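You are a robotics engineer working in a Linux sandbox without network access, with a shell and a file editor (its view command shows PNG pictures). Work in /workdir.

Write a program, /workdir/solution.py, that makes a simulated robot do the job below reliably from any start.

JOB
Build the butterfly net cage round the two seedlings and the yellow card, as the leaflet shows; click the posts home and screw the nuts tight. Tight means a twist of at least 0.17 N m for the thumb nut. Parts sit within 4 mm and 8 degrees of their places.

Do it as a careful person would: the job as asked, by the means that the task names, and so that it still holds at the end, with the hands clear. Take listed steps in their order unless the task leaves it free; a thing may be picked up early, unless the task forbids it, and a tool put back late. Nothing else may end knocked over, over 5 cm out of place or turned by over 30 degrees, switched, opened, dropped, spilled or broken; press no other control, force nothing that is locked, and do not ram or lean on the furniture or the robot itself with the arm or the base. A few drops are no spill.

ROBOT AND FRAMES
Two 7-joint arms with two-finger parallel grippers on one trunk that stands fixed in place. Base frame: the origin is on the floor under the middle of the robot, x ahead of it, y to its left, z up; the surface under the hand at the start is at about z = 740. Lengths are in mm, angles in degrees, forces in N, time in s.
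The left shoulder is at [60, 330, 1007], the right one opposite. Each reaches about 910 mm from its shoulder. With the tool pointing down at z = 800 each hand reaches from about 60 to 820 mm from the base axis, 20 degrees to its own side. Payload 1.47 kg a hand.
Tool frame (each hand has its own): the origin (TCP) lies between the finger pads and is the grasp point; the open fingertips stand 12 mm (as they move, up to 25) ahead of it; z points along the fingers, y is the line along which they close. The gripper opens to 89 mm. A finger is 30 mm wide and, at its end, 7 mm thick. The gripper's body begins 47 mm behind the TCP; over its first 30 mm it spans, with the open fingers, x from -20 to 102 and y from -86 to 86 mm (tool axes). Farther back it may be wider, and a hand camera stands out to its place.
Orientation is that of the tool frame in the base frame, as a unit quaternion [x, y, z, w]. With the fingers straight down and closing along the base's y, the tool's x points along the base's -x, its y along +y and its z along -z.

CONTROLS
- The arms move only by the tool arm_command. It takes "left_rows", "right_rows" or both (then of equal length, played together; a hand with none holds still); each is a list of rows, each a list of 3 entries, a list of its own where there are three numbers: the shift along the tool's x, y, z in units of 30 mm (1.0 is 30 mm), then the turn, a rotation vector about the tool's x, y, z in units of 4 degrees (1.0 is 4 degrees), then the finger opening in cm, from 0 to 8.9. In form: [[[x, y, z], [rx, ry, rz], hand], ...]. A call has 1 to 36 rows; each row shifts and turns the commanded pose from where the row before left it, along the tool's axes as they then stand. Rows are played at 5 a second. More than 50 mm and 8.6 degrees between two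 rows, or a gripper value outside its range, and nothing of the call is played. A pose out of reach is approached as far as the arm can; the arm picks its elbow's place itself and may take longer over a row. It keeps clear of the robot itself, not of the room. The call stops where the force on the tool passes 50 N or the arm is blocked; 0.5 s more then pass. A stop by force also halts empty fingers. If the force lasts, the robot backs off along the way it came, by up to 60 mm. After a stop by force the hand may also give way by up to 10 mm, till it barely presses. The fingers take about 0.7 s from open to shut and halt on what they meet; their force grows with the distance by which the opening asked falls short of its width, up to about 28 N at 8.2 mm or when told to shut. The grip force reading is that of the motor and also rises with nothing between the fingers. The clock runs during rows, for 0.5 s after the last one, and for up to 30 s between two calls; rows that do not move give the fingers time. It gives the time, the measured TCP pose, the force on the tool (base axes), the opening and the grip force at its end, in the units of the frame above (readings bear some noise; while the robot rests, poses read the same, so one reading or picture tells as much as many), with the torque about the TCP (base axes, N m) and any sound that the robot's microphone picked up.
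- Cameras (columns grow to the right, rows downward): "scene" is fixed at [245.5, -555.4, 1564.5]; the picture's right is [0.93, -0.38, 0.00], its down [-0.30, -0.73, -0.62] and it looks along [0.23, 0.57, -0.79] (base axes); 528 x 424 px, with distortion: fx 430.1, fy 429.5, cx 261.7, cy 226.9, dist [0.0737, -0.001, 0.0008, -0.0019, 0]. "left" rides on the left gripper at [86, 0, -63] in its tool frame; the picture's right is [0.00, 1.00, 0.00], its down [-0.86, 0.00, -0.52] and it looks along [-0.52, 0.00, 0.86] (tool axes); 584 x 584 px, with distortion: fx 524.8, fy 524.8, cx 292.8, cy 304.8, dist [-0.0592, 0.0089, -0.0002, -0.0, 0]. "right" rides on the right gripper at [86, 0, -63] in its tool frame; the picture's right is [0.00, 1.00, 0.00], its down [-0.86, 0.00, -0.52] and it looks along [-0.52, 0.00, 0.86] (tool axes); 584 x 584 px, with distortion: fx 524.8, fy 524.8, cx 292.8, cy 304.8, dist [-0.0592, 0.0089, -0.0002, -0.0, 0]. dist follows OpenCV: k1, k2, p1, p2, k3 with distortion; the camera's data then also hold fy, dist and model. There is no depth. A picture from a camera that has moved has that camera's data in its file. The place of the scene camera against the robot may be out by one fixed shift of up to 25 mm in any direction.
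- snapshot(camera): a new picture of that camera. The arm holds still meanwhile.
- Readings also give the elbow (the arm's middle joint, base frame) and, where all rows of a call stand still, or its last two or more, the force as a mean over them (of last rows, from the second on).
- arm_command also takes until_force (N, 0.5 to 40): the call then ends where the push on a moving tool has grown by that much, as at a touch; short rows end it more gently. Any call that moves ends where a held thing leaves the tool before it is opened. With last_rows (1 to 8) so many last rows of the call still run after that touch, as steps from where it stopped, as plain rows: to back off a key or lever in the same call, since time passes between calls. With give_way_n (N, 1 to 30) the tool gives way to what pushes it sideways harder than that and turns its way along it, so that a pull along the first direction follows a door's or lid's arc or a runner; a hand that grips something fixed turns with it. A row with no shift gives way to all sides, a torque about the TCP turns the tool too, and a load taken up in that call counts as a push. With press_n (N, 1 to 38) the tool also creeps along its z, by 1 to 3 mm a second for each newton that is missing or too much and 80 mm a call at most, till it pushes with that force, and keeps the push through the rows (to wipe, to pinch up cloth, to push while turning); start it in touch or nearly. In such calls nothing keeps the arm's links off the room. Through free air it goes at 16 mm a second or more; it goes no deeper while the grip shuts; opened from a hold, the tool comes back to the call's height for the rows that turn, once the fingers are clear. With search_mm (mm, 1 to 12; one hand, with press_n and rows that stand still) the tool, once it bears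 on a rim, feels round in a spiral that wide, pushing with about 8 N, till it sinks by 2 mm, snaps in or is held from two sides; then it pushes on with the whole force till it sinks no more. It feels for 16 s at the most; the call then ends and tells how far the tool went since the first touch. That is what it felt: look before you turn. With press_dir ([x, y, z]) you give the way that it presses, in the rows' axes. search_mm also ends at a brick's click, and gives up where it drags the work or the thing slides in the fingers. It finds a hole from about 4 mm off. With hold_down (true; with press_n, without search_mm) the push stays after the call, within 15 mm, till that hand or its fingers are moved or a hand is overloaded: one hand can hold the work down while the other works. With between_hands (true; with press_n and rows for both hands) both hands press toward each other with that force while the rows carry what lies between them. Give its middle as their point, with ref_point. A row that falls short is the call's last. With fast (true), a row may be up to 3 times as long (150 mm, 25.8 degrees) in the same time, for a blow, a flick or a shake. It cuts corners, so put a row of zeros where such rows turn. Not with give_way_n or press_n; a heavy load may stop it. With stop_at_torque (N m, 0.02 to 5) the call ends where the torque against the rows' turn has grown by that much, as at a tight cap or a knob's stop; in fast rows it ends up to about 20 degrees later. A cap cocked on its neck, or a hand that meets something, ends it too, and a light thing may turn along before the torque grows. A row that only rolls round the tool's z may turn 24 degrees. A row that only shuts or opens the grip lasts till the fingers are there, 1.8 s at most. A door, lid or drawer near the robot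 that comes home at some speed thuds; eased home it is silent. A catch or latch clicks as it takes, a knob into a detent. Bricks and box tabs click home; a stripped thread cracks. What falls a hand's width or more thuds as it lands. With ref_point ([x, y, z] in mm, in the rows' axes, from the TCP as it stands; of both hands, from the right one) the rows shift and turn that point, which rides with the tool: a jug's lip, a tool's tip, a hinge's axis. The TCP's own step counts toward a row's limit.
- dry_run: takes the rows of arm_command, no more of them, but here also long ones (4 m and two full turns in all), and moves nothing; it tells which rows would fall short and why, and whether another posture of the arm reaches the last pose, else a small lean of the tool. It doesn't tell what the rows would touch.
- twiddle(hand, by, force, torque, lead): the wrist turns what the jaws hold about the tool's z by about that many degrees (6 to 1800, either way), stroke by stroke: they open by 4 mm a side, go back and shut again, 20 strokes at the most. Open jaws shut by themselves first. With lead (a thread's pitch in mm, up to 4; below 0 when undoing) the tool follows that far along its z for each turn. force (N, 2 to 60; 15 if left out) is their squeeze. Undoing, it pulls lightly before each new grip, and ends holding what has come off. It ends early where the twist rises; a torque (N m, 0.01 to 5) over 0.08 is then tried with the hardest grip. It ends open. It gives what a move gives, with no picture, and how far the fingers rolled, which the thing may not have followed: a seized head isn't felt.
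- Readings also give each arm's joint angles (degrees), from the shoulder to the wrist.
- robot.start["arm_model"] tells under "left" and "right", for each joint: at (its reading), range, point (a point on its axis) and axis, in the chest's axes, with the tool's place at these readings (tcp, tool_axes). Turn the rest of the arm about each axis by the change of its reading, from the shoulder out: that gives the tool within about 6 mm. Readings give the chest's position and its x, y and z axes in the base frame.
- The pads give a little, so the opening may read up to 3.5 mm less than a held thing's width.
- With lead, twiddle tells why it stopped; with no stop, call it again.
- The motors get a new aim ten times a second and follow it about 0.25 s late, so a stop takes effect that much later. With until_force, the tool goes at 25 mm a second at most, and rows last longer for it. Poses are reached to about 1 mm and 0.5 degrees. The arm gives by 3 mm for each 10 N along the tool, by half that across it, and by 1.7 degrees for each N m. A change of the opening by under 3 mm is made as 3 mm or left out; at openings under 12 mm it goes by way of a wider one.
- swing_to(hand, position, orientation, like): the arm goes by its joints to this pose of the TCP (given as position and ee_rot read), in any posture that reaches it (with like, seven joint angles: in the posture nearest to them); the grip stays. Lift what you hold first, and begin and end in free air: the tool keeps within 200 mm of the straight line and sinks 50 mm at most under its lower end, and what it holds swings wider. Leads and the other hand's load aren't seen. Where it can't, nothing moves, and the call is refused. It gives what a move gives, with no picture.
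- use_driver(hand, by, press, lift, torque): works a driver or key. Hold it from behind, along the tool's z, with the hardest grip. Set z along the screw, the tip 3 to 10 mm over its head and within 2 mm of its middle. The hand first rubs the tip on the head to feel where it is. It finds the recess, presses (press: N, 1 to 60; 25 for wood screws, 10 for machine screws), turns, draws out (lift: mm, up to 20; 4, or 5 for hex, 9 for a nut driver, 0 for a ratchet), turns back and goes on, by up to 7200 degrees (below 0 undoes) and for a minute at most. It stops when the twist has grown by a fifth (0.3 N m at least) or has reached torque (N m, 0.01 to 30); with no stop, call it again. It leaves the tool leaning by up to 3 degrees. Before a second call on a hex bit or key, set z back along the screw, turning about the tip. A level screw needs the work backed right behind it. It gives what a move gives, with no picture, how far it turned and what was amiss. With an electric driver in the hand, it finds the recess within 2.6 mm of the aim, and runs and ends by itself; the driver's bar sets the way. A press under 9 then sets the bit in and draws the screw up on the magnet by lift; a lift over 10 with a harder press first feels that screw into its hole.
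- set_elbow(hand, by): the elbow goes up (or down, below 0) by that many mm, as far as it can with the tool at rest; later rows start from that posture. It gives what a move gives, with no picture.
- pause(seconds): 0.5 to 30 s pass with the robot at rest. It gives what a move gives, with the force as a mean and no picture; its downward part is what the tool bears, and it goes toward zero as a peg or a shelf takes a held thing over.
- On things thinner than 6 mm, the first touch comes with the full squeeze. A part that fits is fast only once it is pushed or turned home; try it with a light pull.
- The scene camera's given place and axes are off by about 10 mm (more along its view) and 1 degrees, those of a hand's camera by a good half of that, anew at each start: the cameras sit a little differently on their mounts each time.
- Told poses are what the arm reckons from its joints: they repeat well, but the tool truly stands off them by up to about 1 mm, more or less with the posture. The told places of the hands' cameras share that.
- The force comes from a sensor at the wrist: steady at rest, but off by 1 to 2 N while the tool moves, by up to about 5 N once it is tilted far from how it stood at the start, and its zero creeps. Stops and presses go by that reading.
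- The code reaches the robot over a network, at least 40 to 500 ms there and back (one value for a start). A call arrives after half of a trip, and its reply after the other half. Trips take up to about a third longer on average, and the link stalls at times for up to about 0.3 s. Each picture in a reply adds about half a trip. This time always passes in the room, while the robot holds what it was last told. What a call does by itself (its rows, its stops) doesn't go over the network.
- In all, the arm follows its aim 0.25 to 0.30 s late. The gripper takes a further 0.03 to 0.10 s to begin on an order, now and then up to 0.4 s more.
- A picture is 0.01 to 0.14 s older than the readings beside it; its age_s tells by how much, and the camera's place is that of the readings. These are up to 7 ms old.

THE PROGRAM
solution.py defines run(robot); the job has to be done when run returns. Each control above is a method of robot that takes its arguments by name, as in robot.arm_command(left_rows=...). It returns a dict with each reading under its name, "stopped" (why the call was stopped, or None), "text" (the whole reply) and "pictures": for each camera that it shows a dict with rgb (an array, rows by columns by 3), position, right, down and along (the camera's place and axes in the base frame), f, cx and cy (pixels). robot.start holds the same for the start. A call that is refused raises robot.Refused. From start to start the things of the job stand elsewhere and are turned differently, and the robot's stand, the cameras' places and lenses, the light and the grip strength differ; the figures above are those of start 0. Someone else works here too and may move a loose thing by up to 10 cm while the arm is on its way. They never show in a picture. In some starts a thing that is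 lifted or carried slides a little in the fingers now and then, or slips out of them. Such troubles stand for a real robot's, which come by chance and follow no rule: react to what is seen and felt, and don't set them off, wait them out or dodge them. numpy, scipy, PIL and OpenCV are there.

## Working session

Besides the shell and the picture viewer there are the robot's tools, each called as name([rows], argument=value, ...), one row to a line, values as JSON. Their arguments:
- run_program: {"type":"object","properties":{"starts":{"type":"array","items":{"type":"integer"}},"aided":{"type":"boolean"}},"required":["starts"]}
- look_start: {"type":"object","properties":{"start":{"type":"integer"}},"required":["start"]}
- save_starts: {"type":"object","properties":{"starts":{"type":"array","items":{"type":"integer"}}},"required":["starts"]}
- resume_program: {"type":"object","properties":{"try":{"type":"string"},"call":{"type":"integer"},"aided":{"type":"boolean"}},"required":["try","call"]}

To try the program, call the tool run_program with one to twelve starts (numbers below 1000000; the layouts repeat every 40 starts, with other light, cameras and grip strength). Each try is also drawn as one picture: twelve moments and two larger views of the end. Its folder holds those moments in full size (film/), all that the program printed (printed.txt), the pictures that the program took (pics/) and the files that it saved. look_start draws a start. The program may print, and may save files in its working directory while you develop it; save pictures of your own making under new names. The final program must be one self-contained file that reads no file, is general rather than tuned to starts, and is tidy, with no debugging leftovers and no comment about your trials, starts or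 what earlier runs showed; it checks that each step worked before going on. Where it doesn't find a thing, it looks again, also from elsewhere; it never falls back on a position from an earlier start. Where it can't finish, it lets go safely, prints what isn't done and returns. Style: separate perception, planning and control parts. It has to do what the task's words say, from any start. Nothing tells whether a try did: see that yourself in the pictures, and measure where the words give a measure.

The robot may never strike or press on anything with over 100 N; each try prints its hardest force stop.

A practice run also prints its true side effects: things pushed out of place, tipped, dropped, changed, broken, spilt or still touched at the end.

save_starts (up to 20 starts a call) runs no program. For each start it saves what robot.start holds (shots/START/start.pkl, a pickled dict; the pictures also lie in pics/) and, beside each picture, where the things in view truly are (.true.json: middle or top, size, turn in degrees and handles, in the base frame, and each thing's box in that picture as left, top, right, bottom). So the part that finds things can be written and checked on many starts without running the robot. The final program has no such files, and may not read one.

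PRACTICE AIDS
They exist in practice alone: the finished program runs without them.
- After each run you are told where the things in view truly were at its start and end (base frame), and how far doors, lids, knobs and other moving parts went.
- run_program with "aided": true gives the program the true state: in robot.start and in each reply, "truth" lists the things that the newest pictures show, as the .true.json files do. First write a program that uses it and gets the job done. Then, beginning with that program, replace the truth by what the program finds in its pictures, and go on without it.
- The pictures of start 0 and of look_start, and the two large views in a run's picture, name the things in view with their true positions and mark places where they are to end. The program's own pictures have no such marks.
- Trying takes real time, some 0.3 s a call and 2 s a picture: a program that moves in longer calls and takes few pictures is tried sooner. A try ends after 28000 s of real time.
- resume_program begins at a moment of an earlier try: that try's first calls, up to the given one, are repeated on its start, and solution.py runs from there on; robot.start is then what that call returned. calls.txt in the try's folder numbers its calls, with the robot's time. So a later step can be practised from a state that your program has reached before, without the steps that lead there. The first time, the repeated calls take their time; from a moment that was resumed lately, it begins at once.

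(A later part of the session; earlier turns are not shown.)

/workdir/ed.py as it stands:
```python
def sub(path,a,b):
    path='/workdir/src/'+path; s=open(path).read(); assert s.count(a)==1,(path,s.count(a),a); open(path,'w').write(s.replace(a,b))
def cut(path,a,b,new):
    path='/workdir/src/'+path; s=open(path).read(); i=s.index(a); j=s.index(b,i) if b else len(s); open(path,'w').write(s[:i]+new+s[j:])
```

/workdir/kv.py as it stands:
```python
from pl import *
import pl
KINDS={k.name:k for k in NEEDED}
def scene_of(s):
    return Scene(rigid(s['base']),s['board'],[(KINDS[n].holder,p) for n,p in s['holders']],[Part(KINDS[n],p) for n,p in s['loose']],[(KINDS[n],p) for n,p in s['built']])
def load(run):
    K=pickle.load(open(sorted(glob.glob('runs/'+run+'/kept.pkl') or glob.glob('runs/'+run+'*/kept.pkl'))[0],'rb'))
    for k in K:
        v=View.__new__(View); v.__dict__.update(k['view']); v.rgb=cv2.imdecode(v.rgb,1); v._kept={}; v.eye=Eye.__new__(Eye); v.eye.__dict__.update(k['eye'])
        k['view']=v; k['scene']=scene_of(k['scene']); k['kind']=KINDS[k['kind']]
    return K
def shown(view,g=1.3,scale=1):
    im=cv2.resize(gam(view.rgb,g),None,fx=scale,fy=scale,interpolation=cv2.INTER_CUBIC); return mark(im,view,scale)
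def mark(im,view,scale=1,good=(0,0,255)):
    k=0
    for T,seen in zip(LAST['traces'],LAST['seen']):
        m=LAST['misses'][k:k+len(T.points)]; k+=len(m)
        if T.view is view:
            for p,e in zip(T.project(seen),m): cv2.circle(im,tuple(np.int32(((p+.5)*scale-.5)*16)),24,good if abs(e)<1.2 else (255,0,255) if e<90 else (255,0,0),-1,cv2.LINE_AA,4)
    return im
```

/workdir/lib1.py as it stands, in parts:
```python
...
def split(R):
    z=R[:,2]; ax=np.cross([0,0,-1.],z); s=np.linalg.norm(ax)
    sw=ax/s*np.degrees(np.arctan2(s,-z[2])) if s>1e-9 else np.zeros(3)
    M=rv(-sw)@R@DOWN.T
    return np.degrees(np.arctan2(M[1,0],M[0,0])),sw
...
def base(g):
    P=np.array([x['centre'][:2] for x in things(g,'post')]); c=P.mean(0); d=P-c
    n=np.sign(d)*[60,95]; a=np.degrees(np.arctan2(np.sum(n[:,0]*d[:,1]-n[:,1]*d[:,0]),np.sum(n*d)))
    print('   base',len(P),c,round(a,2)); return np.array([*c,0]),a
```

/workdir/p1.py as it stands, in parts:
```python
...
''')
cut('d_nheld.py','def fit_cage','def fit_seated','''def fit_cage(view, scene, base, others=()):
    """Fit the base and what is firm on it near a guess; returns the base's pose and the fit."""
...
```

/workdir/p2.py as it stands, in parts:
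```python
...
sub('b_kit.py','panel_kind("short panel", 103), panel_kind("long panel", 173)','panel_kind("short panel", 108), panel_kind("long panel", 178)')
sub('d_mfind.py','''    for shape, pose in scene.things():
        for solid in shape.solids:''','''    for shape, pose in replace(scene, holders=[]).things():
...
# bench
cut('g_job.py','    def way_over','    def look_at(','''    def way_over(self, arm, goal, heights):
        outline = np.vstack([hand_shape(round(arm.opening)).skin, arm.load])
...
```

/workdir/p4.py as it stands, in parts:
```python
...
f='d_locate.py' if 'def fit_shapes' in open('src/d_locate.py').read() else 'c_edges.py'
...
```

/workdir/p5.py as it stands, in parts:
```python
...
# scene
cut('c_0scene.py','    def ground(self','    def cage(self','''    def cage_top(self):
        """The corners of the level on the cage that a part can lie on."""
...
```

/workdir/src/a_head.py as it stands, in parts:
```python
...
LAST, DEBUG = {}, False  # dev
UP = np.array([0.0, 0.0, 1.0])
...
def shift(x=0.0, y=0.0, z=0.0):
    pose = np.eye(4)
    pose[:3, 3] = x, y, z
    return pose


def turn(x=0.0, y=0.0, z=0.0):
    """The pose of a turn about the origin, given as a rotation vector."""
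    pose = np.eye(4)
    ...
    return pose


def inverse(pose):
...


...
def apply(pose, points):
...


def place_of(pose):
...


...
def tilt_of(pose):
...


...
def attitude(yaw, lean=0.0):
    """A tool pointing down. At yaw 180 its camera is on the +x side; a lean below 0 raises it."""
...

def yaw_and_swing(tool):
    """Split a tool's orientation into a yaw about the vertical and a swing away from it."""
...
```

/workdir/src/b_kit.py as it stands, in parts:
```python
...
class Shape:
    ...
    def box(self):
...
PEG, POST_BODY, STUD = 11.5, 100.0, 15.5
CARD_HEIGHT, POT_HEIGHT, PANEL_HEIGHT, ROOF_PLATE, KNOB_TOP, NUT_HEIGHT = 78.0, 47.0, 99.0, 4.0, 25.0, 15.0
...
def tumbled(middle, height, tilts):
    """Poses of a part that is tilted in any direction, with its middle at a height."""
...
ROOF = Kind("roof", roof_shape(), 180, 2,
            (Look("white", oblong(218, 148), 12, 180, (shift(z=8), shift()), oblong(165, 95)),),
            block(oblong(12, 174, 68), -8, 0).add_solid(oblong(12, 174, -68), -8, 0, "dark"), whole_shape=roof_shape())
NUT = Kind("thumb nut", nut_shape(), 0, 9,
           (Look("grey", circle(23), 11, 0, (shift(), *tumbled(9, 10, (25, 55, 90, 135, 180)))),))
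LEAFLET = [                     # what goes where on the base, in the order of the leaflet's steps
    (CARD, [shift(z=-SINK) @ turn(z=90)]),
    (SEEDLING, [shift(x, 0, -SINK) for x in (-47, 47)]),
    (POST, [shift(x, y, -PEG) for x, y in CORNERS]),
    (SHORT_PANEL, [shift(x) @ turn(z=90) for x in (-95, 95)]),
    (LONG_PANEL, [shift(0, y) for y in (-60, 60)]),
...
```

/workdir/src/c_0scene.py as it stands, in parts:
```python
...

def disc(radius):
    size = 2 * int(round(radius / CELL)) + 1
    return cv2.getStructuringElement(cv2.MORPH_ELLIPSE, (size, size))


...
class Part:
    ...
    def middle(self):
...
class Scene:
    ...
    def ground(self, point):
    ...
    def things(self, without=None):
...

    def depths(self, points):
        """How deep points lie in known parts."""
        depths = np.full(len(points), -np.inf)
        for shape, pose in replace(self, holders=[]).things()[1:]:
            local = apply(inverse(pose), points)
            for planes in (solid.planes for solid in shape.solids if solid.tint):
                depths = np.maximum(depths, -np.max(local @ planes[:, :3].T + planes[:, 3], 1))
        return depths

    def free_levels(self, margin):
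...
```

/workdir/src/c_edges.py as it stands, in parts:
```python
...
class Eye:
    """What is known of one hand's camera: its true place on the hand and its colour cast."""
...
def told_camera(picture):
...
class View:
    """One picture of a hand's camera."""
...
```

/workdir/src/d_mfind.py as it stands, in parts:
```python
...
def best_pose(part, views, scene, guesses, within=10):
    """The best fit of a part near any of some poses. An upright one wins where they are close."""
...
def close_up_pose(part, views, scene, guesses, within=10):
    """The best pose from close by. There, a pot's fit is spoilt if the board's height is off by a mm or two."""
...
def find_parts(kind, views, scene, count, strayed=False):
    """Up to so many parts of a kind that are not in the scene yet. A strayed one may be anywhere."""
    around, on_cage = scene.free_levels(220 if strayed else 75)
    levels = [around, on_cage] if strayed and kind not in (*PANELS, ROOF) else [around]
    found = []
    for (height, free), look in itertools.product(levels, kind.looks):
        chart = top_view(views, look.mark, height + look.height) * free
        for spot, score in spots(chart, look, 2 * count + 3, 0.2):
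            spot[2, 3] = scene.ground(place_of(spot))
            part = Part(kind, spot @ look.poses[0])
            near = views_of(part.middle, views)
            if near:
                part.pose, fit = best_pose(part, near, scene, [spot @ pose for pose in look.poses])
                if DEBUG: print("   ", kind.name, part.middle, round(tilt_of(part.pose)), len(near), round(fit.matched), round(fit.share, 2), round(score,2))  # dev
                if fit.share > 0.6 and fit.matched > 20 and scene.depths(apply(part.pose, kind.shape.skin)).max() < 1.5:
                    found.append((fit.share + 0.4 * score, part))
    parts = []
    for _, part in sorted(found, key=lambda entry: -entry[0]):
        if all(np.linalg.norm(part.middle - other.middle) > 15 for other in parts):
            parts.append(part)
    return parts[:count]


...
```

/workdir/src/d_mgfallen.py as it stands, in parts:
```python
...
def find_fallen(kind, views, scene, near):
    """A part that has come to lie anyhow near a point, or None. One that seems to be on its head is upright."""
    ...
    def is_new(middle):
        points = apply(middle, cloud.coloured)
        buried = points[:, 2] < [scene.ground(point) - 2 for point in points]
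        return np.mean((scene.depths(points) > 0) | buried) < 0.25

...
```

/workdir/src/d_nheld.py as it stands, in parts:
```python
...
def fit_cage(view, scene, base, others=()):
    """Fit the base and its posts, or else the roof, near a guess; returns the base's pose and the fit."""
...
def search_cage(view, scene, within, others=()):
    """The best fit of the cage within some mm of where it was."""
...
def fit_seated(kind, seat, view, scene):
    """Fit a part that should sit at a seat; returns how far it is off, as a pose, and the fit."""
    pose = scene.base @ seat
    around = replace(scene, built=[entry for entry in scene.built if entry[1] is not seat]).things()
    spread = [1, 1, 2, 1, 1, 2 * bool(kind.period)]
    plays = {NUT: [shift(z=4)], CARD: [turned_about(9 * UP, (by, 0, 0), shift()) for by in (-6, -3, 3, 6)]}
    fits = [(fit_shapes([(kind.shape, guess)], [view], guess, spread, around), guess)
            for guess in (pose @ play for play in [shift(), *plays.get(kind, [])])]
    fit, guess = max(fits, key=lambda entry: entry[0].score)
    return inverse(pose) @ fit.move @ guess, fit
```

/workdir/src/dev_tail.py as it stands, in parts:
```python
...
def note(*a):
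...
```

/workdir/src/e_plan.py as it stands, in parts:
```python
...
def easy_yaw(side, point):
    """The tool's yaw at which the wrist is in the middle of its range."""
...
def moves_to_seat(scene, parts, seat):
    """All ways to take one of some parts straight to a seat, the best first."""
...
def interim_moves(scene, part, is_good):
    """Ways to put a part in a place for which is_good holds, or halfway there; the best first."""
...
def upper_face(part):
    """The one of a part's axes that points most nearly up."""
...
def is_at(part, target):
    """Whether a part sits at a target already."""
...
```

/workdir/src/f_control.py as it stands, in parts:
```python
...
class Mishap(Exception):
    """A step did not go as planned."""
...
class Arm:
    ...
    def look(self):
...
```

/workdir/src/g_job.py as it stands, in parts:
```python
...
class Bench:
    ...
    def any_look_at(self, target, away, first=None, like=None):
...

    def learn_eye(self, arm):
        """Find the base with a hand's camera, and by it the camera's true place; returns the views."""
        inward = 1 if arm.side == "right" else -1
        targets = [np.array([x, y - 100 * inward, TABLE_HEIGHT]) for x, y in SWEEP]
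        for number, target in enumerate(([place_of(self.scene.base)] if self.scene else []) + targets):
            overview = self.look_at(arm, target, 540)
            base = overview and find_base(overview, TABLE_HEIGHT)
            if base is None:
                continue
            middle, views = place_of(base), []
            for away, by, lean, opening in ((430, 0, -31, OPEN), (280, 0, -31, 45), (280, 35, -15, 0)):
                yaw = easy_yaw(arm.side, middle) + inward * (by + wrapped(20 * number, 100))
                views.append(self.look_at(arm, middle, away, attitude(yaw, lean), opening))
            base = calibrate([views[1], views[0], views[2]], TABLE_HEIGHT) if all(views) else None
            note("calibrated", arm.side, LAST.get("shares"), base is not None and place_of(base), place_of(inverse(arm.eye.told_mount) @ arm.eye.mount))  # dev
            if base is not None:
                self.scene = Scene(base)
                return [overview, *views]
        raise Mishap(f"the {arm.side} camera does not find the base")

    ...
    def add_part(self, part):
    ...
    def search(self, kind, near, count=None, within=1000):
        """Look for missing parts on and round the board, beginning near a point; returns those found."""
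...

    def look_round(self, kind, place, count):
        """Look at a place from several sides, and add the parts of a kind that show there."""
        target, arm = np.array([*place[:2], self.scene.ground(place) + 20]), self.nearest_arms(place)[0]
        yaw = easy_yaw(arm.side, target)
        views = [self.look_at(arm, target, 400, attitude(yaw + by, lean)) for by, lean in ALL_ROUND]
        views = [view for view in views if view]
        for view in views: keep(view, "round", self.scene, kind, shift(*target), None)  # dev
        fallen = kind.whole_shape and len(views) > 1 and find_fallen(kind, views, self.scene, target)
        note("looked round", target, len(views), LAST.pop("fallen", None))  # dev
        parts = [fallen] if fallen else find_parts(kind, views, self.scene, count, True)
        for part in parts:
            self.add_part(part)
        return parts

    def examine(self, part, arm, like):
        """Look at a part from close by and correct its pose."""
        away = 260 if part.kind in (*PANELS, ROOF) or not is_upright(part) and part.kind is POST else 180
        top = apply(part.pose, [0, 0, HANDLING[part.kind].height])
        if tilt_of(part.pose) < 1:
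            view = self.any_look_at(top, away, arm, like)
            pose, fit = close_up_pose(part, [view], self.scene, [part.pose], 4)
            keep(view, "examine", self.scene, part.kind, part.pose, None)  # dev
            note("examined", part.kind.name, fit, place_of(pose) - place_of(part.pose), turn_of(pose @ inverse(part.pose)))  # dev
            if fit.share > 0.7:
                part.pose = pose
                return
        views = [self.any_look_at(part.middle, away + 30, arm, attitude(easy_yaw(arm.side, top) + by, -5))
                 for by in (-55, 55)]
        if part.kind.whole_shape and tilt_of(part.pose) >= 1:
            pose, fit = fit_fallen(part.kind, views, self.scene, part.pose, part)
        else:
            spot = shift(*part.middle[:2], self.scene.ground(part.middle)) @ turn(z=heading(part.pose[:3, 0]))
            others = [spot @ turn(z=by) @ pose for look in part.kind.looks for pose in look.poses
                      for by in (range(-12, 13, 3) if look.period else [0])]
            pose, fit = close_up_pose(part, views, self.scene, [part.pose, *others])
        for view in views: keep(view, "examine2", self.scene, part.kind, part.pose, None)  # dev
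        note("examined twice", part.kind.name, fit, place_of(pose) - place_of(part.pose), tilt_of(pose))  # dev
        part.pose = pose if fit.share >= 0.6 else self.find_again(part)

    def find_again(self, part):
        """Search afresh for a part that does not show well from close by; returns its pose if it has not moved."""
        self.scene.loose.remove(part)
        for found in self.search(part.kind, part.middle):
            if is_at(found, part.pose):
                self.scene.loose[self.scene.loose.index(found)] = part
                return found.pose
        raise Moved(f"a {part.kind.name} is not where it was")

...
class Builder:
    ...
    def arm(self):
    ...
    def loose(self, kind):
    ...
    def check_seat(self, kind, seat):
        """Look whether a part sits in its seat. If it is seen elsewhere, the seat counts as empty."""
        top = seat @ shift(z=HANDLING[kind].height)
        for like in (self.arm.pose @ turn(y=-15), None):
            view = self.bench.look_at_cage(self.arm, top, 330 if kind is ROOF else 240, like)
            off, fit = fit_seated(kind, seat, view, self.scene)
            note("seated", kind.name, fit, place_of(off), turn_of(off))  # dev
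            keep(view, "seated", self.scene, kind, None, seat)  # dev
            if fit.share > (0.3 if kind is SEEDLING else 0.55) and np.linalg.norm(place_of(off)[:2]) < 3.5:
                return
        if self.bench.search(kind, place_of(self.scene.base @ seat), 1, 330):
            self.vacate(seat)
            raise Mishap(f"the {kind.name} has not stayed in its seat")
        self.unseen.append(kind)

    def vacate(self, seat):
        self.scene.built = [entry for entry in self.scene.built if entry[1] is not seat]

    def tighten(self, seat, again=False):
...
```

```bash
cd /workdir && cat src/c_edges.py src/d_locate.py; cat pl.py; head -30 dd.py
```

```text
# ======================================================================================
# Perception
# ======================================================================================

BASE_COLOUR = np.array([0.80, 0.66, 0.68])      # colours are scaled so that bare board is white
TINTS = {                                       # mixes of red, green and blue that bring out edges
    "dark": lambda r, g, b: -0.33 * r - 0.55 * g - 0.12 * b,
    "light": lambda r, g, b: 0.33 * r + 0.55 * g + 0.12 * b,
    "wood": lambda r, g, b: 2.5 * (r - g) / (r + g + 0.1),
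    "bright": lambda r, g, b: np.maximum(g, b),
    "green": lambda r, g, b: -0.9 * r + 0.15 * g,
    "clay": lambda r, g, b: r - 1.2 * g,
    "white": lambda r, g, b: -0.45 * r + 0.2 * g + 0.7 * b,
    "pale": lambda r, g, b: b - 0.93 * r,
    "yellow": lambda r, g, b: -0.45 * r + 1.2 * g - 0.55 * b,
}
MARKS = {                                       # how far a colour is that of a kind of thing, 0 to 1
    "wood": lambda r, g, b: ramp(g / r, 1.15, 0.65),
    "board": lambda r, g, b: ramp(abs(g / r - 1.02), 0.13, 0.08) * ramp(b / g, 1.27, 1.17) * ramp(g, 0.45, 0.6),
    "yellow": lambda r, g, b: ramp(b / g, 0.92, 0.7) * ramp(g / r, 0.85, 0.95) * ramp(g, 0.5, 0.7),
    "clay": lambda r, g, b: ramp(g / r, 0.82, 0.68),
    "green": lambda r, g, b: ramp(g / r, 1.3, 1.65),
    "white": lambda r, g, b: ramp(b, 1.2, 1.55),
    "pale": lambda r, g, b: ramp(b - r, 0.0, 0.3),
    "grey": lambda r, g, b: ramp(g, 0.6, 0.4) * ramp(b / g, 0.95, 1.1),
}
EDGE_SLOPE = 0.012                              # the weakest change of tint per pixel at an edge
AIM_ERROR = 0.06                                # how far views from different postures disagree


def ramp(values, nought, one):
    return np.clip((values - nought) / (one - nought), 0, 1)


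class Eye:
    """What is known of one hand's camera: its true place on the hand and its colour cast."""

    def __init__(self, picture, tool):
        self.told_mount = inverse(tool) @ told_camera(picture)
        self.mount = self.told_mount
        self.white = np.array([190.0, 150.0, 96.0])


def told_camera(picture):
    pose = shift(*picture["position"])
    axes = np.column_stack([picture["right"], picture["down"], picture["along"]])
    pose[:3, :3] = Rotation.from_matrix(axes).as_matrix()
    return pose


class View:
    """One picture of a hand's camera."""

    def __init__(self, picture, eye, position, opening):
        self.eye, self.opening = eye, opening
        self.rgb = np.asarray(picture["rgb"], np.uint8)
        self.tool = told_camera(picture) @ inverse(eye.told_mount)
        self.tool[:3, 3] = position
        self.focal = np.array([picture["f"], picture.get("fy", picture["f"])])
        self.centre = np.array([picture["cx"], picture["cy"]])
        self.lens = np.array(picture.get("dist", np.zeros(5)), float)
        self.size = np.array(self.rgb.shape[1::-1])
        self._kept = {}

    @property
    def camera(self):
        return self.tool @ self.eye.mount

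    def pixels(self, points):
        """Where points in the camera's frame lie in the picture (far off, if out of sight)."""
        depth = np.maximum(points[..., 2], 1e-3)
        x, y = np.clip(points[..., 0] / depth, -1.2, 1.2), np.clip(points[..., 1] / depth, -1.2, 1.2)
        k1, k2, p1, p2, k3 = self.lens
        square = x * x + y * y
        scale = 1 + square * (k1 + square * (k2 + square * k3))
        bent = np.stack([x * scale + 2 * p1 * x * y + p2 * (square + 2 * x * x),
                         y * scale + 2 * p2 * x * y + p1 * (square + 2 * y * y)], -1)
        return bent * self.focal + self.centre

    def project(self, points):
        return self.pixels(apply(inverse(self.camera), points))

    def shows(self, pixels, border=4):
        return np.all((pixels >= border) & (pixels <= self.size - 1 - border), -1)

    def _keep(self, key, make):
        key = (key, *self.eye.white)
        if key not in self._kept:
            self._kept[key] = make()
        return self._kept[key]

    def colours(self):
        return self.rgb.astype(np.float32) / self.eye.white.astype(np.float32)

    def tinted(self, tint):
        return self._keep(TINTS[tint], lambda: TINTS[tint](*cv2.split(self.colours())))

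    def marked(self, mark):
        return self._keep(MARKS[mark],
                          lambda: MARKS[mark](*cv2.split(cv2.GaussianBlur(self.colours(), (3, 3), 0.6) + 0.01)))

    def unhidden(self):
        """1 where the picture shows the room, 0 where it shows the fingers."""
        mask = np.ones(self.rgb.shape[:2], np.float32)
        for solid in hand_shape(round(self.opening)).solids:
            if solid.tint:
                hull = cv2.convexHull(np.int32(self.pixels(apply(inverse(self.eye.mount), solid.corners))))
                cv2.fillConvexPoly(mask, hull, 0)
        return cv2.erode(mask, np.ones((9, 9)))


def sample(image, pixels, outside=0.0):
    """The image's values at an array of pixel positions."""
    flat = np.asarray(pixels, np.float32).reshape(-1, 2)
    padded = np.zeros((-(-len(flat) // 1024) * 1024 or 1024, 2), np.float32)
    padded[:len(flat)] = flat
    values = cv2.remap(image, padded.reshape(-1, 1024, 2), None, cv2.INTER_LINEAR, borderValue=outside)
    return values.reshape(-1, *image.shape[2:])[:len(flat)].reshape(pixels.shape[:-1] + image.shape[2:])


def crosses(solid, points, eye, grow, behind):
    """Which sight lines from the eye to the points (or on behind them) meet a solid."""
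    planes = solid.planes
    at_point = points @ planes[:, :3].T + planes[:, 3] - grow
    change = planes[:, :3] @ eye + planes[:, 3] - grow - at_point
    meet = -at_point / np.where(np.abs(change) < 1e-9, 1e-9, change)
    enter = np.where(change <= -1e-9, meet, -np.inf).max(1)
    leave = np.where(change > -1e-9, meet, np.inf).min(1)
    return np.maximum(enter, -2.0 if behind else 0.0) < np.minimum(leave, 1.0)


def showing_edges(view, shape, seen_at, others):
    """Indices of a shape's edge points that a view shows; poses are in the camera's frame."""
    eye = place_of(inverse(seen_at))
    points = shape.edges[:, 0]
    facing = np.einsum("nkj,nj->nk", shape.edges[:, 3:], eye - points) > 0
    index = np.flatnonzero((facing[:, 0] != facing[:, 1]) & view.shows(view.pixels(apply(seen_at, points))))
    for number, solid in enumerate(shape.solids):
        if solid.tint:
            owners = shape.owners[index]
            hidden = crosses(solid, points[index], eye, -0.2, False)
            blends = crosses(solid, points[index], eye, 0.5, True) & (shape.tints[index] == solid.tint)
            index = index[~((hidden | blends) & (owners != number) & (owners >= 0) | hidden & (owners < 0))]
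    for other, other_at in others:
        other_eye = place_of(inverse(other_at))
        local = apply(inverse(other_at) @ seen_at, points)
        local += 3 * unit(other_eye - local)
        if crosses(other.box, local[index], other_eye, 1.0, False).any():
            for solid in other.solids:
                if solid.tint:
                    index = index[~crosses(solid, local[index], other_eye, 1.0, False)]
    return index


class Trace:
    """The edge points of one shape in one view, and the edges found near them."""

    def __init__(self, view, shape, seen_at, others=()):
        index = showing_edges(view, shape, seen_at, others)
        self.view, self.points, self.tints = view, shape.edges[index, 0], shape.tints[index]
        self.pixels = self.project(seen_at)
        along, outward = (view.pixels(apply(seen_at, self.points + 0.1 * shape.edges[index, k])) - self.pixels
                          for k in (1, 2))
        self.along = unit(along)
        self.weight = np.linalg.norm(along, axis=1) * apply(seen_at, self.points)[:, 2] / (0.1 * view.focal[0])
        across = self.along[:, ::-1] * [1, -1]
        self.across = across * np.sign(np.sum(across * outward, 1))[:, None]
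        self.found = self.strength = None

    def project(self, seen_at):
        return self.view.pixels(apply(seen_at, self.points))

    def tint_at(self, pixels):
        """Each edge point's own tint at pixel positions that are listed point by point."""
        values = np.zeros(pixels.shape[:-1], np.float32)
        for tint in set(self.tints):
            values[self.tints == tint] = sample(self.view.tinted(tint), pixels[self.tints == tint])
        return values

    def contrast(self, pixels, gap):
        """How much contrast the edges meet in all, for each of several sets of pixel positions."""
        gap = gap * self.across[:, None, :]
        return self.weight @ np.tanh((self.tint_at(pixels - gap) - self.tint_at(pixels + gap)) / 0.25)

    def search(self, reach):
        """Find the edge across each point, within so many pixels."""
        steps = np.arange(-reach - 3, reach + 3.1, 0.5)
        line = self.pixels[:, None, :] + steps[:, None] * self.across[:, None, :]
        profile = np.mean([self.tint_at(line + k * self.along[:, None, :]) for k in (-1, 0, 1)], 0)
        fall = -2 * ndimage.gaussian_filter1d(profile, 1.5, axis=1, order=1, mode="nearest")
        middle, before, after = fall[:, 1:-1], fall[:, :-2], fall[:, 2:]
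        peaks = (middle >= before) & (middle > after) & (np.abs(steps[1:-1]) <= reach)
        best = np.argmax(np.where(peaks, middle, 0) * np.exp(-(steps[1:-1] / reach) ** 2), 1)
        peaks, middle, before, after = (v[np.arange(len(best)), best] for v in (peaks, middle, before, after))
        offset = steps[best + 1] + 0.25 * (after - before) / np.maximum(2 * middle - before - after, 1e-9)
        self.found = self.pixels + np.where(peaks, offset, 0)[:, None] * self.across
        self.strength = np.where(peaks, middle, 0)
        return self

    def misses(self, seen_at):
        return np.sum((self.found - self.project(seen_at)) * self.across, 1)


def nudge(values):
    """A small pose from three shifts and three turns."""
    return shift(*values[:3]) @ turn(*values[3:])


def adjust(pairs, seen_at, spread, start=None, reaches=(4, 3, 2, 2)):
    """Fit unknowns so that shapes lie on the edges in their views.

    pairs lists (view, shape, other shapes); seen_at gives the shapes' poses in their cameras for
    values of the unknowns, which are expected within spread of 0. Returns the values, the traces
    and each edge point's remaining miss in pixels (large where no edge was found).
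    """
    spread = np.asarray(spread, float)
    free = np.flatnonzero(spread)
    values = np.zeros(len(spread)) if start is None else np.array(start, float)

    def misses(at):
        return np.concatenate([trace.misses(pose) for trace, pose in zip(traces, seen_at(at))])

    for reach in reaches:
        traces = [Trace(view, shape, pose, others).search(reach)
                  for (view, shape, others), pose in zip(pairs, seen_at(values))]
        trust = np.clip(np.concatenate([trace.strength for trace in traces]) / EDGE_SLOPE - 1, 0, 2) / 2
        trust *= np.concatenate([trace.weight for trace in traces])
        miss = misses(values)
        slopes = np.column_stack([(miss - misses(values + 0.02 * np.eye(len(spread))[k])) / 0.02 for k in free])
        step = np.zeros(len(free))
        for width in (reach, reach / 2, reach / 4, reach / 4):
            weight = trust / (1 + ((miss - slopes @ step) / width) ** 2) ** 2
            step = np.linalg.solve(slopes.T @ (slopes * weight[:, None]) + np.diag(spread[free] ** -2),
                                   slopes.T @ (weight * miss) - values[free] * spread[free] ** -2)
        values[free] += step
    return values, traces, np.where(trust > 0, misses(values), 99.0)


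@dataclass
class Fit:
    """How well shapes lie on the edges in some views after they were moved."""
    move: np.ndarray
    matched: float
    looked_for: float
    weakest: float              # the share that is matched of the edges that run in the worst direction

    @property
    def share(self):
        return self.matched / max(self.looked_for, 1)

    @property
    def score(self):
        return (self.share + self.weakest) / 2


def fit_shapes(members, views, frame, spread, others=(), reaches=(6, 4, 3, 2)):
    """Move (shape, pose) members as one onto their edges; spread is given in a frame's axes."""
    cameras, frame = [inverse(view.camera) for view in views], rigid(frame)
    pairs = []
    for view, camera in zip(views, cameras):
        around = [*members, *others, (hand_shape(round(view.opening)), view.tool)]
        around = [(shape, camera @ pose) for shape, pose in around]
        pairs += [(view, shape, around[:i] + around[i + 1:]) for i, (shape, _) in enumerate(members)]

    def move(values):
        return frame @ nudge(values[:6]) @ inverse(frame)

    def seen_at(values):
        moved = move(values)
        return [turn(*aim, 0) @ camera @ moved @ pose
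                for camera, aim in zip(cameras, values[6:].reshape(-1, 2)) for _, pose in members]

    aims = [AIM_ERROR if len(views) > 1 else 0] * 2 * len(views)
    values, traces, misses = adjust(pairs, seen_at, [*spread, *aims], reaches=reaches)
    weights = np.concatenate([trace.weight for trace in traces])
    LAST.update(traces=traces, misses=misses, seen=seen_at(values), values=values)  # dev
    matched = weights * (np.abs(misses) < 1.2)
    facing = (np.vstack([trace.across for trace in traces]) @ circle(2, sides=24).T) ** 4
    return Fit(move(values), matched.sum(), weights.sum(), np.min((matched @ facing + 1) / (weights @ facing + 2)))


def likeliest(shape, views, poses, offsets, count):
    """Of all poses moved by all offsets, those whose edges meet the most contrast."""
    scored = []
    for pose in poses:
        total, number = np.zeros(len(offsets)), 0
        for view in views:
            camera = inverse(view.camera)
            trace = Trace(view, shape, camera @ pose, [(hand_shape(round(view.opening)), camera @ view.tool)])
            if len(trace.points):
                pixels = view.project(apply(pose, trace.points)[:, None, :] + offsets)
                total += trace.contrast(pixels, max(2.0, view.focal[0] / np.linalg.norm(place_of(camera @ pose))))
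                number += trace.weight.sum()
        scored.append((total.max() / (number + 10), shift(*offsets[total.argmax()]) @ pose))
    return [pose for _, pose in sorted(scored, key=lambda entry: -entry[0])[:count]]


def grid(x, y, z, step=2.0):
    """Offsets within so many mm along each axis."""
    return np.array(list(itertools.product(*(step * np.arange(-(r // step), r // step + 1) for r in (x, y, z)))))
import pickle,glob,sys
src=''.join(open('src/'+f).read() for f in sorted(__import__('os').listdir('src')) if f[1]=='_')
DEBUG=False
exec(compile(src,'built','exec'))
from dd import *
np.set_printoptions(precision=2,suppress=True,linewidth=200)
def views(d):
    eyes={}
    for v in d['views']:
        if v['hand'] not in eyes: eyes[v['hand']]=Eye(v['pic'],v['tool'])
    out=[]
    for v in d['views']:
        w=View(v['pic'],eyes[v['hand']],v['tool'][:3,3],v['opening']); w.tag=v['tag']; w.hand=v['hand']; out.append(w)
    return out
def draw(view,traces,miss=None,scale=2,crop=None,g=1.3):
    im=cv2.resize(gam(view.rgb,g),None,fx=scale,fy=scale,interpolation=cv2.INTER_CUBIC)
    for t in traces:
        m=np.abs(np.sum((t.found-t.pixels)*t.across,1))+99*(t.strength<EDGE_SLOPE)
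        for p,e in zip(t.pixels,m): cv2.circle(im,tuple(np.int32(((p+.5)*scale-.5)*16)),int(16*1.2),(0,255,255) if e<1 else (255,0,255),-1,cv2.LINE_AA,4)
    if crop:
        c=np.clip(np.vstack([t.pixels for t in traces if len(t.pixels)] or [[292,292]]).mean(0),crop,584-crop); x,y=np.int32(c*scale); r=int(crop*scale); im=im[y-r:y+r,x-r:x+r]
    return im
def cviews(r):
    d=data(r); V=views(d); C=pickle.load(open('cals.pkl','rb'))
    for v in V: v.eye.mount,v.eye.white=C[r,v.hand]
    return d,V
def crop(v,p,mm=25,size=300,g=1.6):
    c=v.project(np.array(p,float)); z=apply(inverse(v.camera),p)[2]; s=size/(2*mm*524.8/z)
    M=np.array([[s,0,size/2-s*c[0]],[0,s,size/2-s*c[1]]]); return cv2.warpAffine(gam(v.rgb,g),M,(size,size),flags=cv2.INTER_CUBIC),M
def overlay(f,c,mm,size=330,g=1.4):
    ims=[];k=0;byview={}
    for T,seen in zip(f.traces,f.seen):
        m=f.misses[k:k+len(T.points)]; k+=len(m); v=T.view
        if id(v) not in byview: byview[id(v)]=crop(v,c,mm=mm,size=size,g=g)
        im,M=byview[id(v)]
        for p,e in zip(T.project(seen),m): cv2.circle(im,tuple(np.int32((M@[*p,1])*16)),22,(0,0,255) if abs(e)<1.2 else (255,0,255) if e<90 else (255,0,0),-1,cv2.LINE_AA,4)
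    return [im for im,M in byview.values()]
import pickle,glob,cv2,numpy as np
from mont import montage
RUNS=sorted(glob.glob('runs/01[78]_*'))
def data(r): return pickle.load(open(r+'/data.pkl','rb'))
def save(ims,cols,scale=1,name='v/m.png'): cv2.imwrite(name,montage([np.ascontiguousarray(i[:,:,::-1]) if i.ndim==3 else cv2.cvtColor(i,8) for i in ims],cols,scale))
def gam(im,g=1.8): return (255*(im/255.)**(1/g)).astype(np.uint8)
```

```bash
cd /workdir && cat > rv.py <<'E'
from kv import *
import json
def state(run):
    k=load(run)[-1]; eyes={}
    for s,d in k['eyes'].items(): e=Eye.__new__(Eye); e.__dict__.update(d); eyes[s]=e
    return k['scene'],eyes
def pic(run,name,eyes,opening=89):
    p=json.load(open(f'runs/{run}/pics/{name}.json')); p['rgb']=cv2.imread(f'runs/{run}/pics/{name}.png')[:,:,::-1]
    e=eyes[name.split('_')[1]]; return View(p,e,place_of(told_camera(p)@inverse(e.told_mount)),opening)
E
python3 - <<'E'
from ed import sub
sub('c_0scene.py','''    def depths(self, points):
        """How deep points lie in known parts."""
        depths = np.full(len(points), -np.inf)
        for shape, pose in replace(self, holders=[]).things()[1:]:
            local = apply(inverse(pose), points)
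            for planes in (solid.planes for solid in shape.solids if solid.tint):
                depths = np.maximum(depths, -np.max(local @ planes[:, :3].T + planes[:, 3], 1))
        return depths
''','''    def emptied(self, seat):
        return replace(self, built=[entry for entry in self.built if entry[1] is not seat])

    def parts(self):
        return replace(self, holders=[]).things()[1:]

    def has_room_for(self, part):
        """Whether a part could be where it seems to be. An empty holder looks much like a nut."""
        return (depths(apply(part.pose, part.kind.shape.skin), self.parts()).max() < 1.5
                and (bool(part.kind.holder) or depths(part.middle[None], self.holders)[0] < -3))
''')
sub('c_0scene.py','''def disc(radius):''','''def depths(points, things):
    """How deep points lie in any of some shapes at their poses."""
    deepest = np.full(len(points), -np.inf)
    for shape, pose in things:
        local = apply(inverse(pose), points)
        for planes in (solid.planes for solid in shape.solids if solid.tint):
            deepest = np.maximum(deepest, -np.max(local @ planes[:, :3].T + planes[:, 3], 1))
    return deepest


def disc(radius):''')
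sub('d_mfind.py','''scene.depths(apply(part.pose, kind.shape.skin)).max() < 1.5:''','''scene.has_room_for(part):''')
sub('d_mgfallen.py','''(scene.depths(points) > 0)''','''(depths(points, scene.parts()) > 0)''')
sub('d_nheld.py','''replace(scene, built=[entry for entry in scene.built if entry[1] is not seat]).things()''','''scene.emptied(seat).things()''')
s=open('src/d_nheld.py').read()
s+='''

def find_perched(seat, views, scene):
    """The nut that hangs askew on the tip of a seat's stud, or None."""
    nut = Part(NUT, scene.base @ seat @ shift(z=STUD - ROOF_PLATE))
    askew = [nut.pose @ pose for pose in tumbled(2, 0, (15, 25, 35, 50))]
    nut.pose, fit = best_pose(nut, views, scene.emptied(seat), [scene.base @ seat @ shift(z=4), *askew], 3)
    note("perched", fit, tilt_of(nut.pose), place_of(inverse(scene.base @ seat) @ nut.pose))  # dev
    return nut if fit.share > 0.6 and tilt_of(nut.pose) > 10 else None
'''
open('src/d_nheld.py','w').write(s)
sub('g_job.py','''        views = [self.any_look_at(part.middle, away + 30, arm, attitude(easy_yaw(arm.side, top) + by, -5))
                 for by in (-55, 55)]
''','''        views = self.look_from_two_sides(part.middle, away + 30, arm)
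''')
sub('g_job.py','''    def learn_eye(self, arm):''','''    def look_from_two_sides(self, target, away, first):
        return [self.any_look_at(target, away, first, attitude(easy_yaw(first.side, target) + by, -5))
                for by in (-55, 55)]

    def learn_eye(self, arm):''')
sub('g_job.py','''        if self.bench.search(kind, place_of(self.scene.base @ seat), 1, 330):
            self.vacate(seat)
            raise Mishap(f"the {kind.name} has not stayed in its seat")
        self.unseen.append(kind)

    def vacate(self, seat):
        self.scene.built = [entry for entry in self.scene.built if entry[1] is not seat]
''','''        if self.bench.search_near_seat(kind, seat, self.arm):
            self.scene.built = self.scene.emptied(seat).built
            raise Mishap(f"the {kind.name} has not stayed in its seat")
        self.unseen.append(kind)
''')
sub('g_job.py','''    def look_round(self, kind, place, count):''','''    def search_near_seat(self, kind, seat, arm):
        """Look for a part that does not show in its seat; returns whether it was found elsewhere."""
        place = place_of(self.scene.base @ seat)
        if kind is NUT and (nut := find_perched(seat, self.look_from_two_sides(place + 18 * UP, 210, arm), self.scene)):
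            self.add_part(nut)
            return True
        return bool(self.search(kind, place, 1, 330))

    def look_round(self, kind, place, count):''')
E
grep -n "vacate\|\.depths" src/*.py
cat > t72.py <<'E'
from rv import *
import kv,pl
pl.note=lambda *a: print(*a)
S,eyes=state('067_start409'); R='066_start409'
S.loose=[]; S.built=[(k,s) for k,ss in LEAFLET for s in ss]
V={n:pic(R,n,eyes) for n in '1249_right 1254_right 1260_left 1265_left 1270_left 1275_left 1294_right 1299_right 1304_right 1309_right'.split()}
S.base,fit=search_cage(V['1299_right'],S,30); S.base,fit=fit_cage(V['1254_right'],S,S.base); print(place_of(S.base),fit.share)
for seat in dict(LEAFLET)[NUT]:
    print(place_of(S.base@seat))
    for pair in (('1249_right','1254_right'),('1265_left','1270_left')):
        nut=find_perched(seat,[V[n] for n in pair],S); print(pair, nut and nut.middle)
        if nut and pair[0][-1]=='t' and 'right' in pair[0]: N=nut; seat0=seat
pl.DEBUG=True
for names in (list(V)[2:6],list(V)[6:]):
    print([p.middle for p in find_parts(NUT,[V[n] for n in names],S,1,True)])
S2=S.emptied(seat0); S2.loose=[N]
import time; t=time.time()
for m in itertools.islice(interim_moves(S2,N,lambda sc,p: moves_to_seat(sc,[p],seat0)),4): print(m.cost,m.side,place_of(m.pick),yaw_and_swing(m.pick),place_of(S.base@m.target),tilt_of(m.target))
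print(time.time()-t)
E
python3 t72.py
```

```text
[563.3   33.72 767.58] 0.8547313666171056
[622.15 -62.   871.57]
perched Fit(move=array([[ 1.  ,  0.  ,  0.  , -2.76],
       [ 0.  ,  1.  ,  0.  ,  3.79],
       [ 0.  ,  0.  ,  1.  ,  0.  ],
       [ 0.  ,  0.  ,  0.  ,  1.  ]]), matched=np.float64(11.47104852278792), looked_for=np.float64(15.481272434634084), weakest=np.float64(0.5605456371668467)) 0.0075593860545220114 [3.73 4.8  4.  ]
('1249_right', '1254_right') None
perched Fit(move=array([[ 1.  ,  0.  ,  0.  , -0.68],
       [ 0.  ,  1.  ,  0.  ,  0.17],
       [ 0.  ,  0.  ,  1.  ,  0.  ],
       [ 0.  ,  0.  ,  0.  ,  1.  ]]), matched=np.float64(84.09425091165929), looked_for=np.float64(87.99000801482615), weakest=np.float64(0.8969672617665624)) 0.0075593860545220114 [2.14 2.71 4.  ]
('1265_left', '1270_left') None
[502.16 -60.55 871.59]
perched Fit(move=array([[ 1.  ,  0.  ,  0.  , -0.16],
       [ 0.  ,  1.  ,  0.  ,  2.77],
       [ 0.  ,  0.  ,  1.  ,  0.  ],
       [ 0.  ,  0.  ,  0.  ,  1.  ]]), matched=np.float64(37.806206051690694), looked_for=np.float64(39.4437074307395), weakest=np.float64(0.8283942595589782)) 0.0075593860545220114 [4.75 2.21 4.  ]
('1249_right', '1254_right') None
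perched Fit(move=array([[ 1.  ,  0.  ,  0.  ,  0.78],
       [ 0.  ,  1.  ,  0.  , -0.3 ],
       [ 0.  ,  0.  ,  1.  ,  0.  ],
       [ 0.  ,  0.  ,  0.  ,  1.  ]]), matched=np.float64(81.37853557090571), looked_for=np.float64(92.06142543310679), weakest=np.float64(0.7968080380066634)) 0.0075593860545220114 [1.68 1.24 4.  ]
('1265_left', '1270_left') None
[624.46 127.98 871.57]
perched Fit(move=array([[   0.97,    0.01,    0.24, -194.94],
       [   0.  ,    1.  ,   -0.03,   23.81],
       [  -0.24,    0.03,    0.97,  169.38],
       [   0.  ,    0.  ,    0.  ,    1.  ]]), matched=np.float64(76.48238348693037), looked_for=np.float64(92.31316277704461), weakest=np.float64(0.7741144890747441)) 1.727135552381178 [-0.32  2.02  1.34]
('1249_right', '1254_right') None
perched Fit(move=array([[ 1.  ,  0.  ,  0.  , -1.29],
       [ 0.  ,  1.  ,  0.  , -0.17],
       [ 0.  ,  0.  ,  1.  ,  0.  ],
       [ 0.  ,  0.  ,  0.  ,  1.  ]]), matched=np.float64(84.26781104623348), looked_for=np.float64(90.19545157766115), weakest=np.float64(0.886769696649849)) 0.0075593860545220114 [-0.21  3.29  4.  ]
('1265_left', '1270_left') None
[504.47 129.44 871.59]
perched Fit(move=array([[   1.  ,   -0.  ,   -0.02,   19.47],
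       [   0.  ,    0.99,    0.15, -133.29],
       [   0.02,   -0.15,    0.99,   18.  ],
       [   0.  ,    0.  ,    0.  ,    1.  ]]), matched=np.float64(86.44540528964411), looked_for=np.float64(88.42722380600584), weakest=np.float64(0.9205426734274594)) 33.54417481871101 [-1.22  1.04  8.72]
('1249_right', '1254_right') [503.29 133.21 887.81]
perched Fit(move=array([[ 1.  , -0.  ,  0.  , -0.17],
       [ 0.  ,  1.  ,  0.  , -3.19],
       [-0.  , -0.  ,  1.  ,  0.74],
       [ 0.  ,  0.  ,  0.  ,  1.  ]]), matched=np.float64(90.23968005744136), looked_for=np.float64(90.23968005744136), weakest=np.float64(0.9715857047147581)) 35.012802290988546 [-1.74  1.01  7.56]
('1265_left', '1270_left') [503.49 132.88 886.52]
    thumb nut [ 739.62 -162.54  751.59] 55 1 1 0.51 0.55
    thumb nut [ 683.3  -323.57  760.01] 25 1 7 0.77 0.54
    thumb nut [ 571.35 -253.38  760.92] 90 1 6 1.0 0.54
    thumb nut [ 628.23 -270.38  761.59] 55 1 7 0.66 0.52
    thumb nut [576.44 -37.97 884.2 ] 51 3 67 0.58 0.23
    thumb nut [597.99 105.21 884.46] 56 3 71 0.56 0.23
    thumb nut [579.93  -9.64 883.81] 89 3 76 0.67 0.2
[array([579.93,  -9.64, 883.81])]
    thumb nut [ 432.35 -136.25  761.88] 130 3 37 0.71 0.76
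    thumb nut [ 432.81 -199.41  762.83] 134 3 78 0.65 0.71
    thumb nut [ 430.95 -265.16  761.48] 136 3 51 0.95 0.71
    thumb nut [478.26 186.56 761.75] 133 3 31 0.47 0.54
    thumb nut [ 431.87 -327.44  761.6 ] 135 1 11 0.94 0.51
    thumb nut [597.81  16.63 884.27] 83 3 102 0.73 0.38
    thumb nut [528.24 -42.17 883.97] 87 3 69 0.55 0.33
    thumb nut [575.47  56.29 883.96] 140 3 57 0.58 0.33
    thumb nut [597.2  -36.91 884.46] 134 3 59 0.48 0.32
    thumb nut [525.84  54.92 884.7 ] 64 3 52 0.47 0.31
[array([597.81,  16.63, 884.27])]
0.3167634886340164 left [503.03 143.86 903.88] (np.float64(91.42244616054467), array([-33.53,  -0.83,   0.  ])) [404.    31.   748.77] 0.007559386054522013
0.3242020292827725 left [503.03 143.86 903.88] (np.float64(91.42244616054467), array([-33.53,  -0.83,   0.  ])) [404.    31.   748.77] 0.007559386054522017
0.3408207728165773 left [503.03 143.86 903.88] (np.float64(91.42244616054467), array([-33.53,  -0.83,   0.  ])) [404.    31.   748.77] 0.007559386054522013
0.37218496001942913 left [503.03 143.86 903.88] (np.float64(91.42244616054467), array([-33.53,  -0.83,   0.  ])) [404.    31.   748.77] 0.007559386054522013
24.97996687889099
```

```bash
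cd /workdir && python3 - <<'E'
from ed import sub
sub('g_job.py','''    def examine(self, part, arm, like):
        """Look at a part from close by and correct its pose."""
''','''    def look_closely(self, part, arm, like):
        """Look at a part from close by and correct its pose; returns whether it showed well."""
''')
sub('g_job.py','''                part.pose = pose
                return
''','''                part.pose = pose
                return True
''')
sub('g_job.py','''        part.pose = pose if fit.share >= 0.6 else self.find_again(part)

    def find_again(self, part):
        """Search afresh for a part that does not show well from close by; returns its pose if it has not moved."""
        self.scene.loose.remove(part)
        for found in self.search(part.kind, part.middle):
            if is_at(found, part.pose):
                self.scene.loose[self.scene.loose.index(found)] = part
                return found.pose
''','''        if fit.share >= 0.6:
            part.pose = pose
        return fit.share >= 0.6

    def examine(self, part, arm, like):
        """Make sure of a part's pose: from close by or, if it does not show well so, by a fresh search."""
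        if self.look_closely(part, arm, like):
            return
        self.scene.loose.remove(part)
        for found in self.search(part.kind, part.middle):
            if is_at(found, part.pose):
                self.scene.loose[self.scene.loose.index(found)] = part
                part.pose = found.pose
                return
''')
sub('g_job.py','''        """Look at a place from several sides, and add the parts of a kind that show there."""
''','''        """Look at a place from several sides, and add the parts of a kind that show there.

        What seems to lie on the roof may be a dark patch under its net, and so gets a closer look.
        """
''')
sub('g_job.py','''        for part in parts:
            self.add_part(part)
        return parts
''','''        roof_level = self.scene.base[2, 3] + POST_BODY
        parts = [part for part in parts if part.middle[2] < roof_level or self.look_closely(part, arm, None)]
        for part in parts:
            self.add_part(part)
        return parts
''')
E
cat > t73.py <<'E'
from rv import *
import kv,pl
pl.note=lambda *a: print(*a)
S,eyes=state('067_start409'); R='066_start409'
S.loose=[]; S.built=[(k,s) for k,ss in LEAFLET for s in ss]
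V={n:pic(R,n,eyes) for n in '1254_right 1299_right 1282_left 1288_left'.split()}
S.base,fit=search_cage(V['1299_right'],S,30); S.base,fit=fit_cage(V['1254_right'],S,S.base)
for x,y in ((580,-10),(598,17),(576,-38),(560,-10),(540,0),(590,-20),(570,10)):
    part=Part(NUT,shift(x,y,884)@turn(y=90)@shift(z=-9)); spot=shift(x,y,S.ground(part.middle))
    pose,fit=close_up_pose(part,[V['1282_left'],V['1288_left']],S,[part.pose]+[spot@p for p in NUT.looks[0].poses]); print(x,y,round(fit.share,2),round(fit.matched),round(fit.weakest,2))
E
python3 t73.py
cat > t74.py <<'E'
from rv import *
import kv,pl
pl.note=lambda *a: print(*a)
S,eyes=state('067_start401'); R='066_start401'
L=dict(LEAFLET); sp=sorted(L[SHORT_PANEL],key=lambda s:-(S.base@s)[1,3])
S.loose=[p for p in S.loose if p.kind in (LONG_PANEL,ROOF)]; S.built=[(k,s) for k,ss in LEAFLET[:3] for s in ss]+[(SHORT_PANEL,sp[0])]
import os
names=sorted(f[:-4] for f in os.listdir(f'runs/{R}/pics') if f.endswith('png'))
print(names[-50:])
def seq(a): i=[n[:3] for n in names].index(a); return [pic(R,n,eyes) for n in names[i:i+4]]
out={}
for a in ('510','544','615','679','710','807'):
    p=find_fallen(SHORT_PANEL,seq(a),S,np.array([660,-80,770.])); print(a,p and (p.middle,upper_face(p),p.pose[:3,2]),LAST['fallen'].share); out[a]=p and p.pose
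pickle.dump(out,open('p401.pkl','wb'))
print([(place_of(p),np.ptp(s.box.corners,axis=0)) for s,p in S.holders])
E
python3 t74.py
```

```text
580 -10 0.48 40 0.42
598 17 0.47 37 0.33
576 -38 0.53 43 0.36
560 -10 0.59 50 0.5
540 0 0.59 48 0.5
590 -20 0.43 36 0.36
570 10 0.52 42 0.43
['406_left', '413_left', '429_left', '443_left', '449_left', '462_left', '483_left', '490_right', '510_right', '515_right', '520_right', '525_right', '544_right', '549_right', '554_right', '559_right', '565_right', '571_right', '577_right', '582_right', '605_right', '610_right', '615_right', '621_right', '626_right', '631_right', '637_right', '642_right', '662_left', '667_left', '679_right', '684_right', '689_right', '694_right', '710_right', '715_right', '720_right', '725_right', '742_right', '747_right', '752_right', '757_right', '774_right', '779_right', '784_right', '789_right', '807_right', '812_right', '817_right', '822_right']
510 (array([ 653.58, -107.71,  774.31]), array([ 0.  , -0.01,  1.  ]), array([-1.,  0.,  0.])) 0.8879059994327149
544 (array([662.9 , -87.16, 774.39]), array([0.02, 0.01, 1.  ]), array([-1.  ,  0.  ,  0.02])) 0.8739063078319308
615 (array([667.77, -80.15, 774.38]), array([0.02, 0.01, 1.  ]), array([-1.  , -0.  ,  0.02])) 0.8659316791836077
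679 (array([669.  , -70.65, 775.21]), array([-0.46,  0.01,  0.89]), array([ 0.89, -0.03,  0.46])) 0.804070687865364
710 (array([668.73, -70.87, 774.6 ]), array([-0.41,  0.01,  0.91]), array([0.91, 0.  , 0.41])) 0.8442078709972933
807 (array([668.9 , -69.78, 774.47]), array([-0.4 ,  0.01,  0.92]), array([0.92, 0.  , 0.4 ])) 0.831626724342819
[(array([728.92, 405.58, 757.76]), array([148., 174.,   8.])), (array([ 779.14, -139.62,  749.76]), array([186.,  12.,  22.])), (array([ 724.11, -139.66,  749.76]), array([186.,  12.,  22.])), (array([ 669.17, -104.61,  749.76]), array([116.,  12.,  22.])), (array([ 614.16, -104.53,  749.76]), array([116.,  12.,  22.])), (array([ 639.23, -234.49,  749.76]), array([53., 11., 22.])), (array([ 529.5 , -169.5 ,  750.76]), array([25., 25., 16.])), (array([ 529.51, -234.35,  750.76]), array([25., 25., 16.])), (array([ 529.53, -104.7 ,  750.76]), array([25., 25., 16.])), (array([529.43, -39.88, 750.76]), array([25., 25., 16.]))]
```

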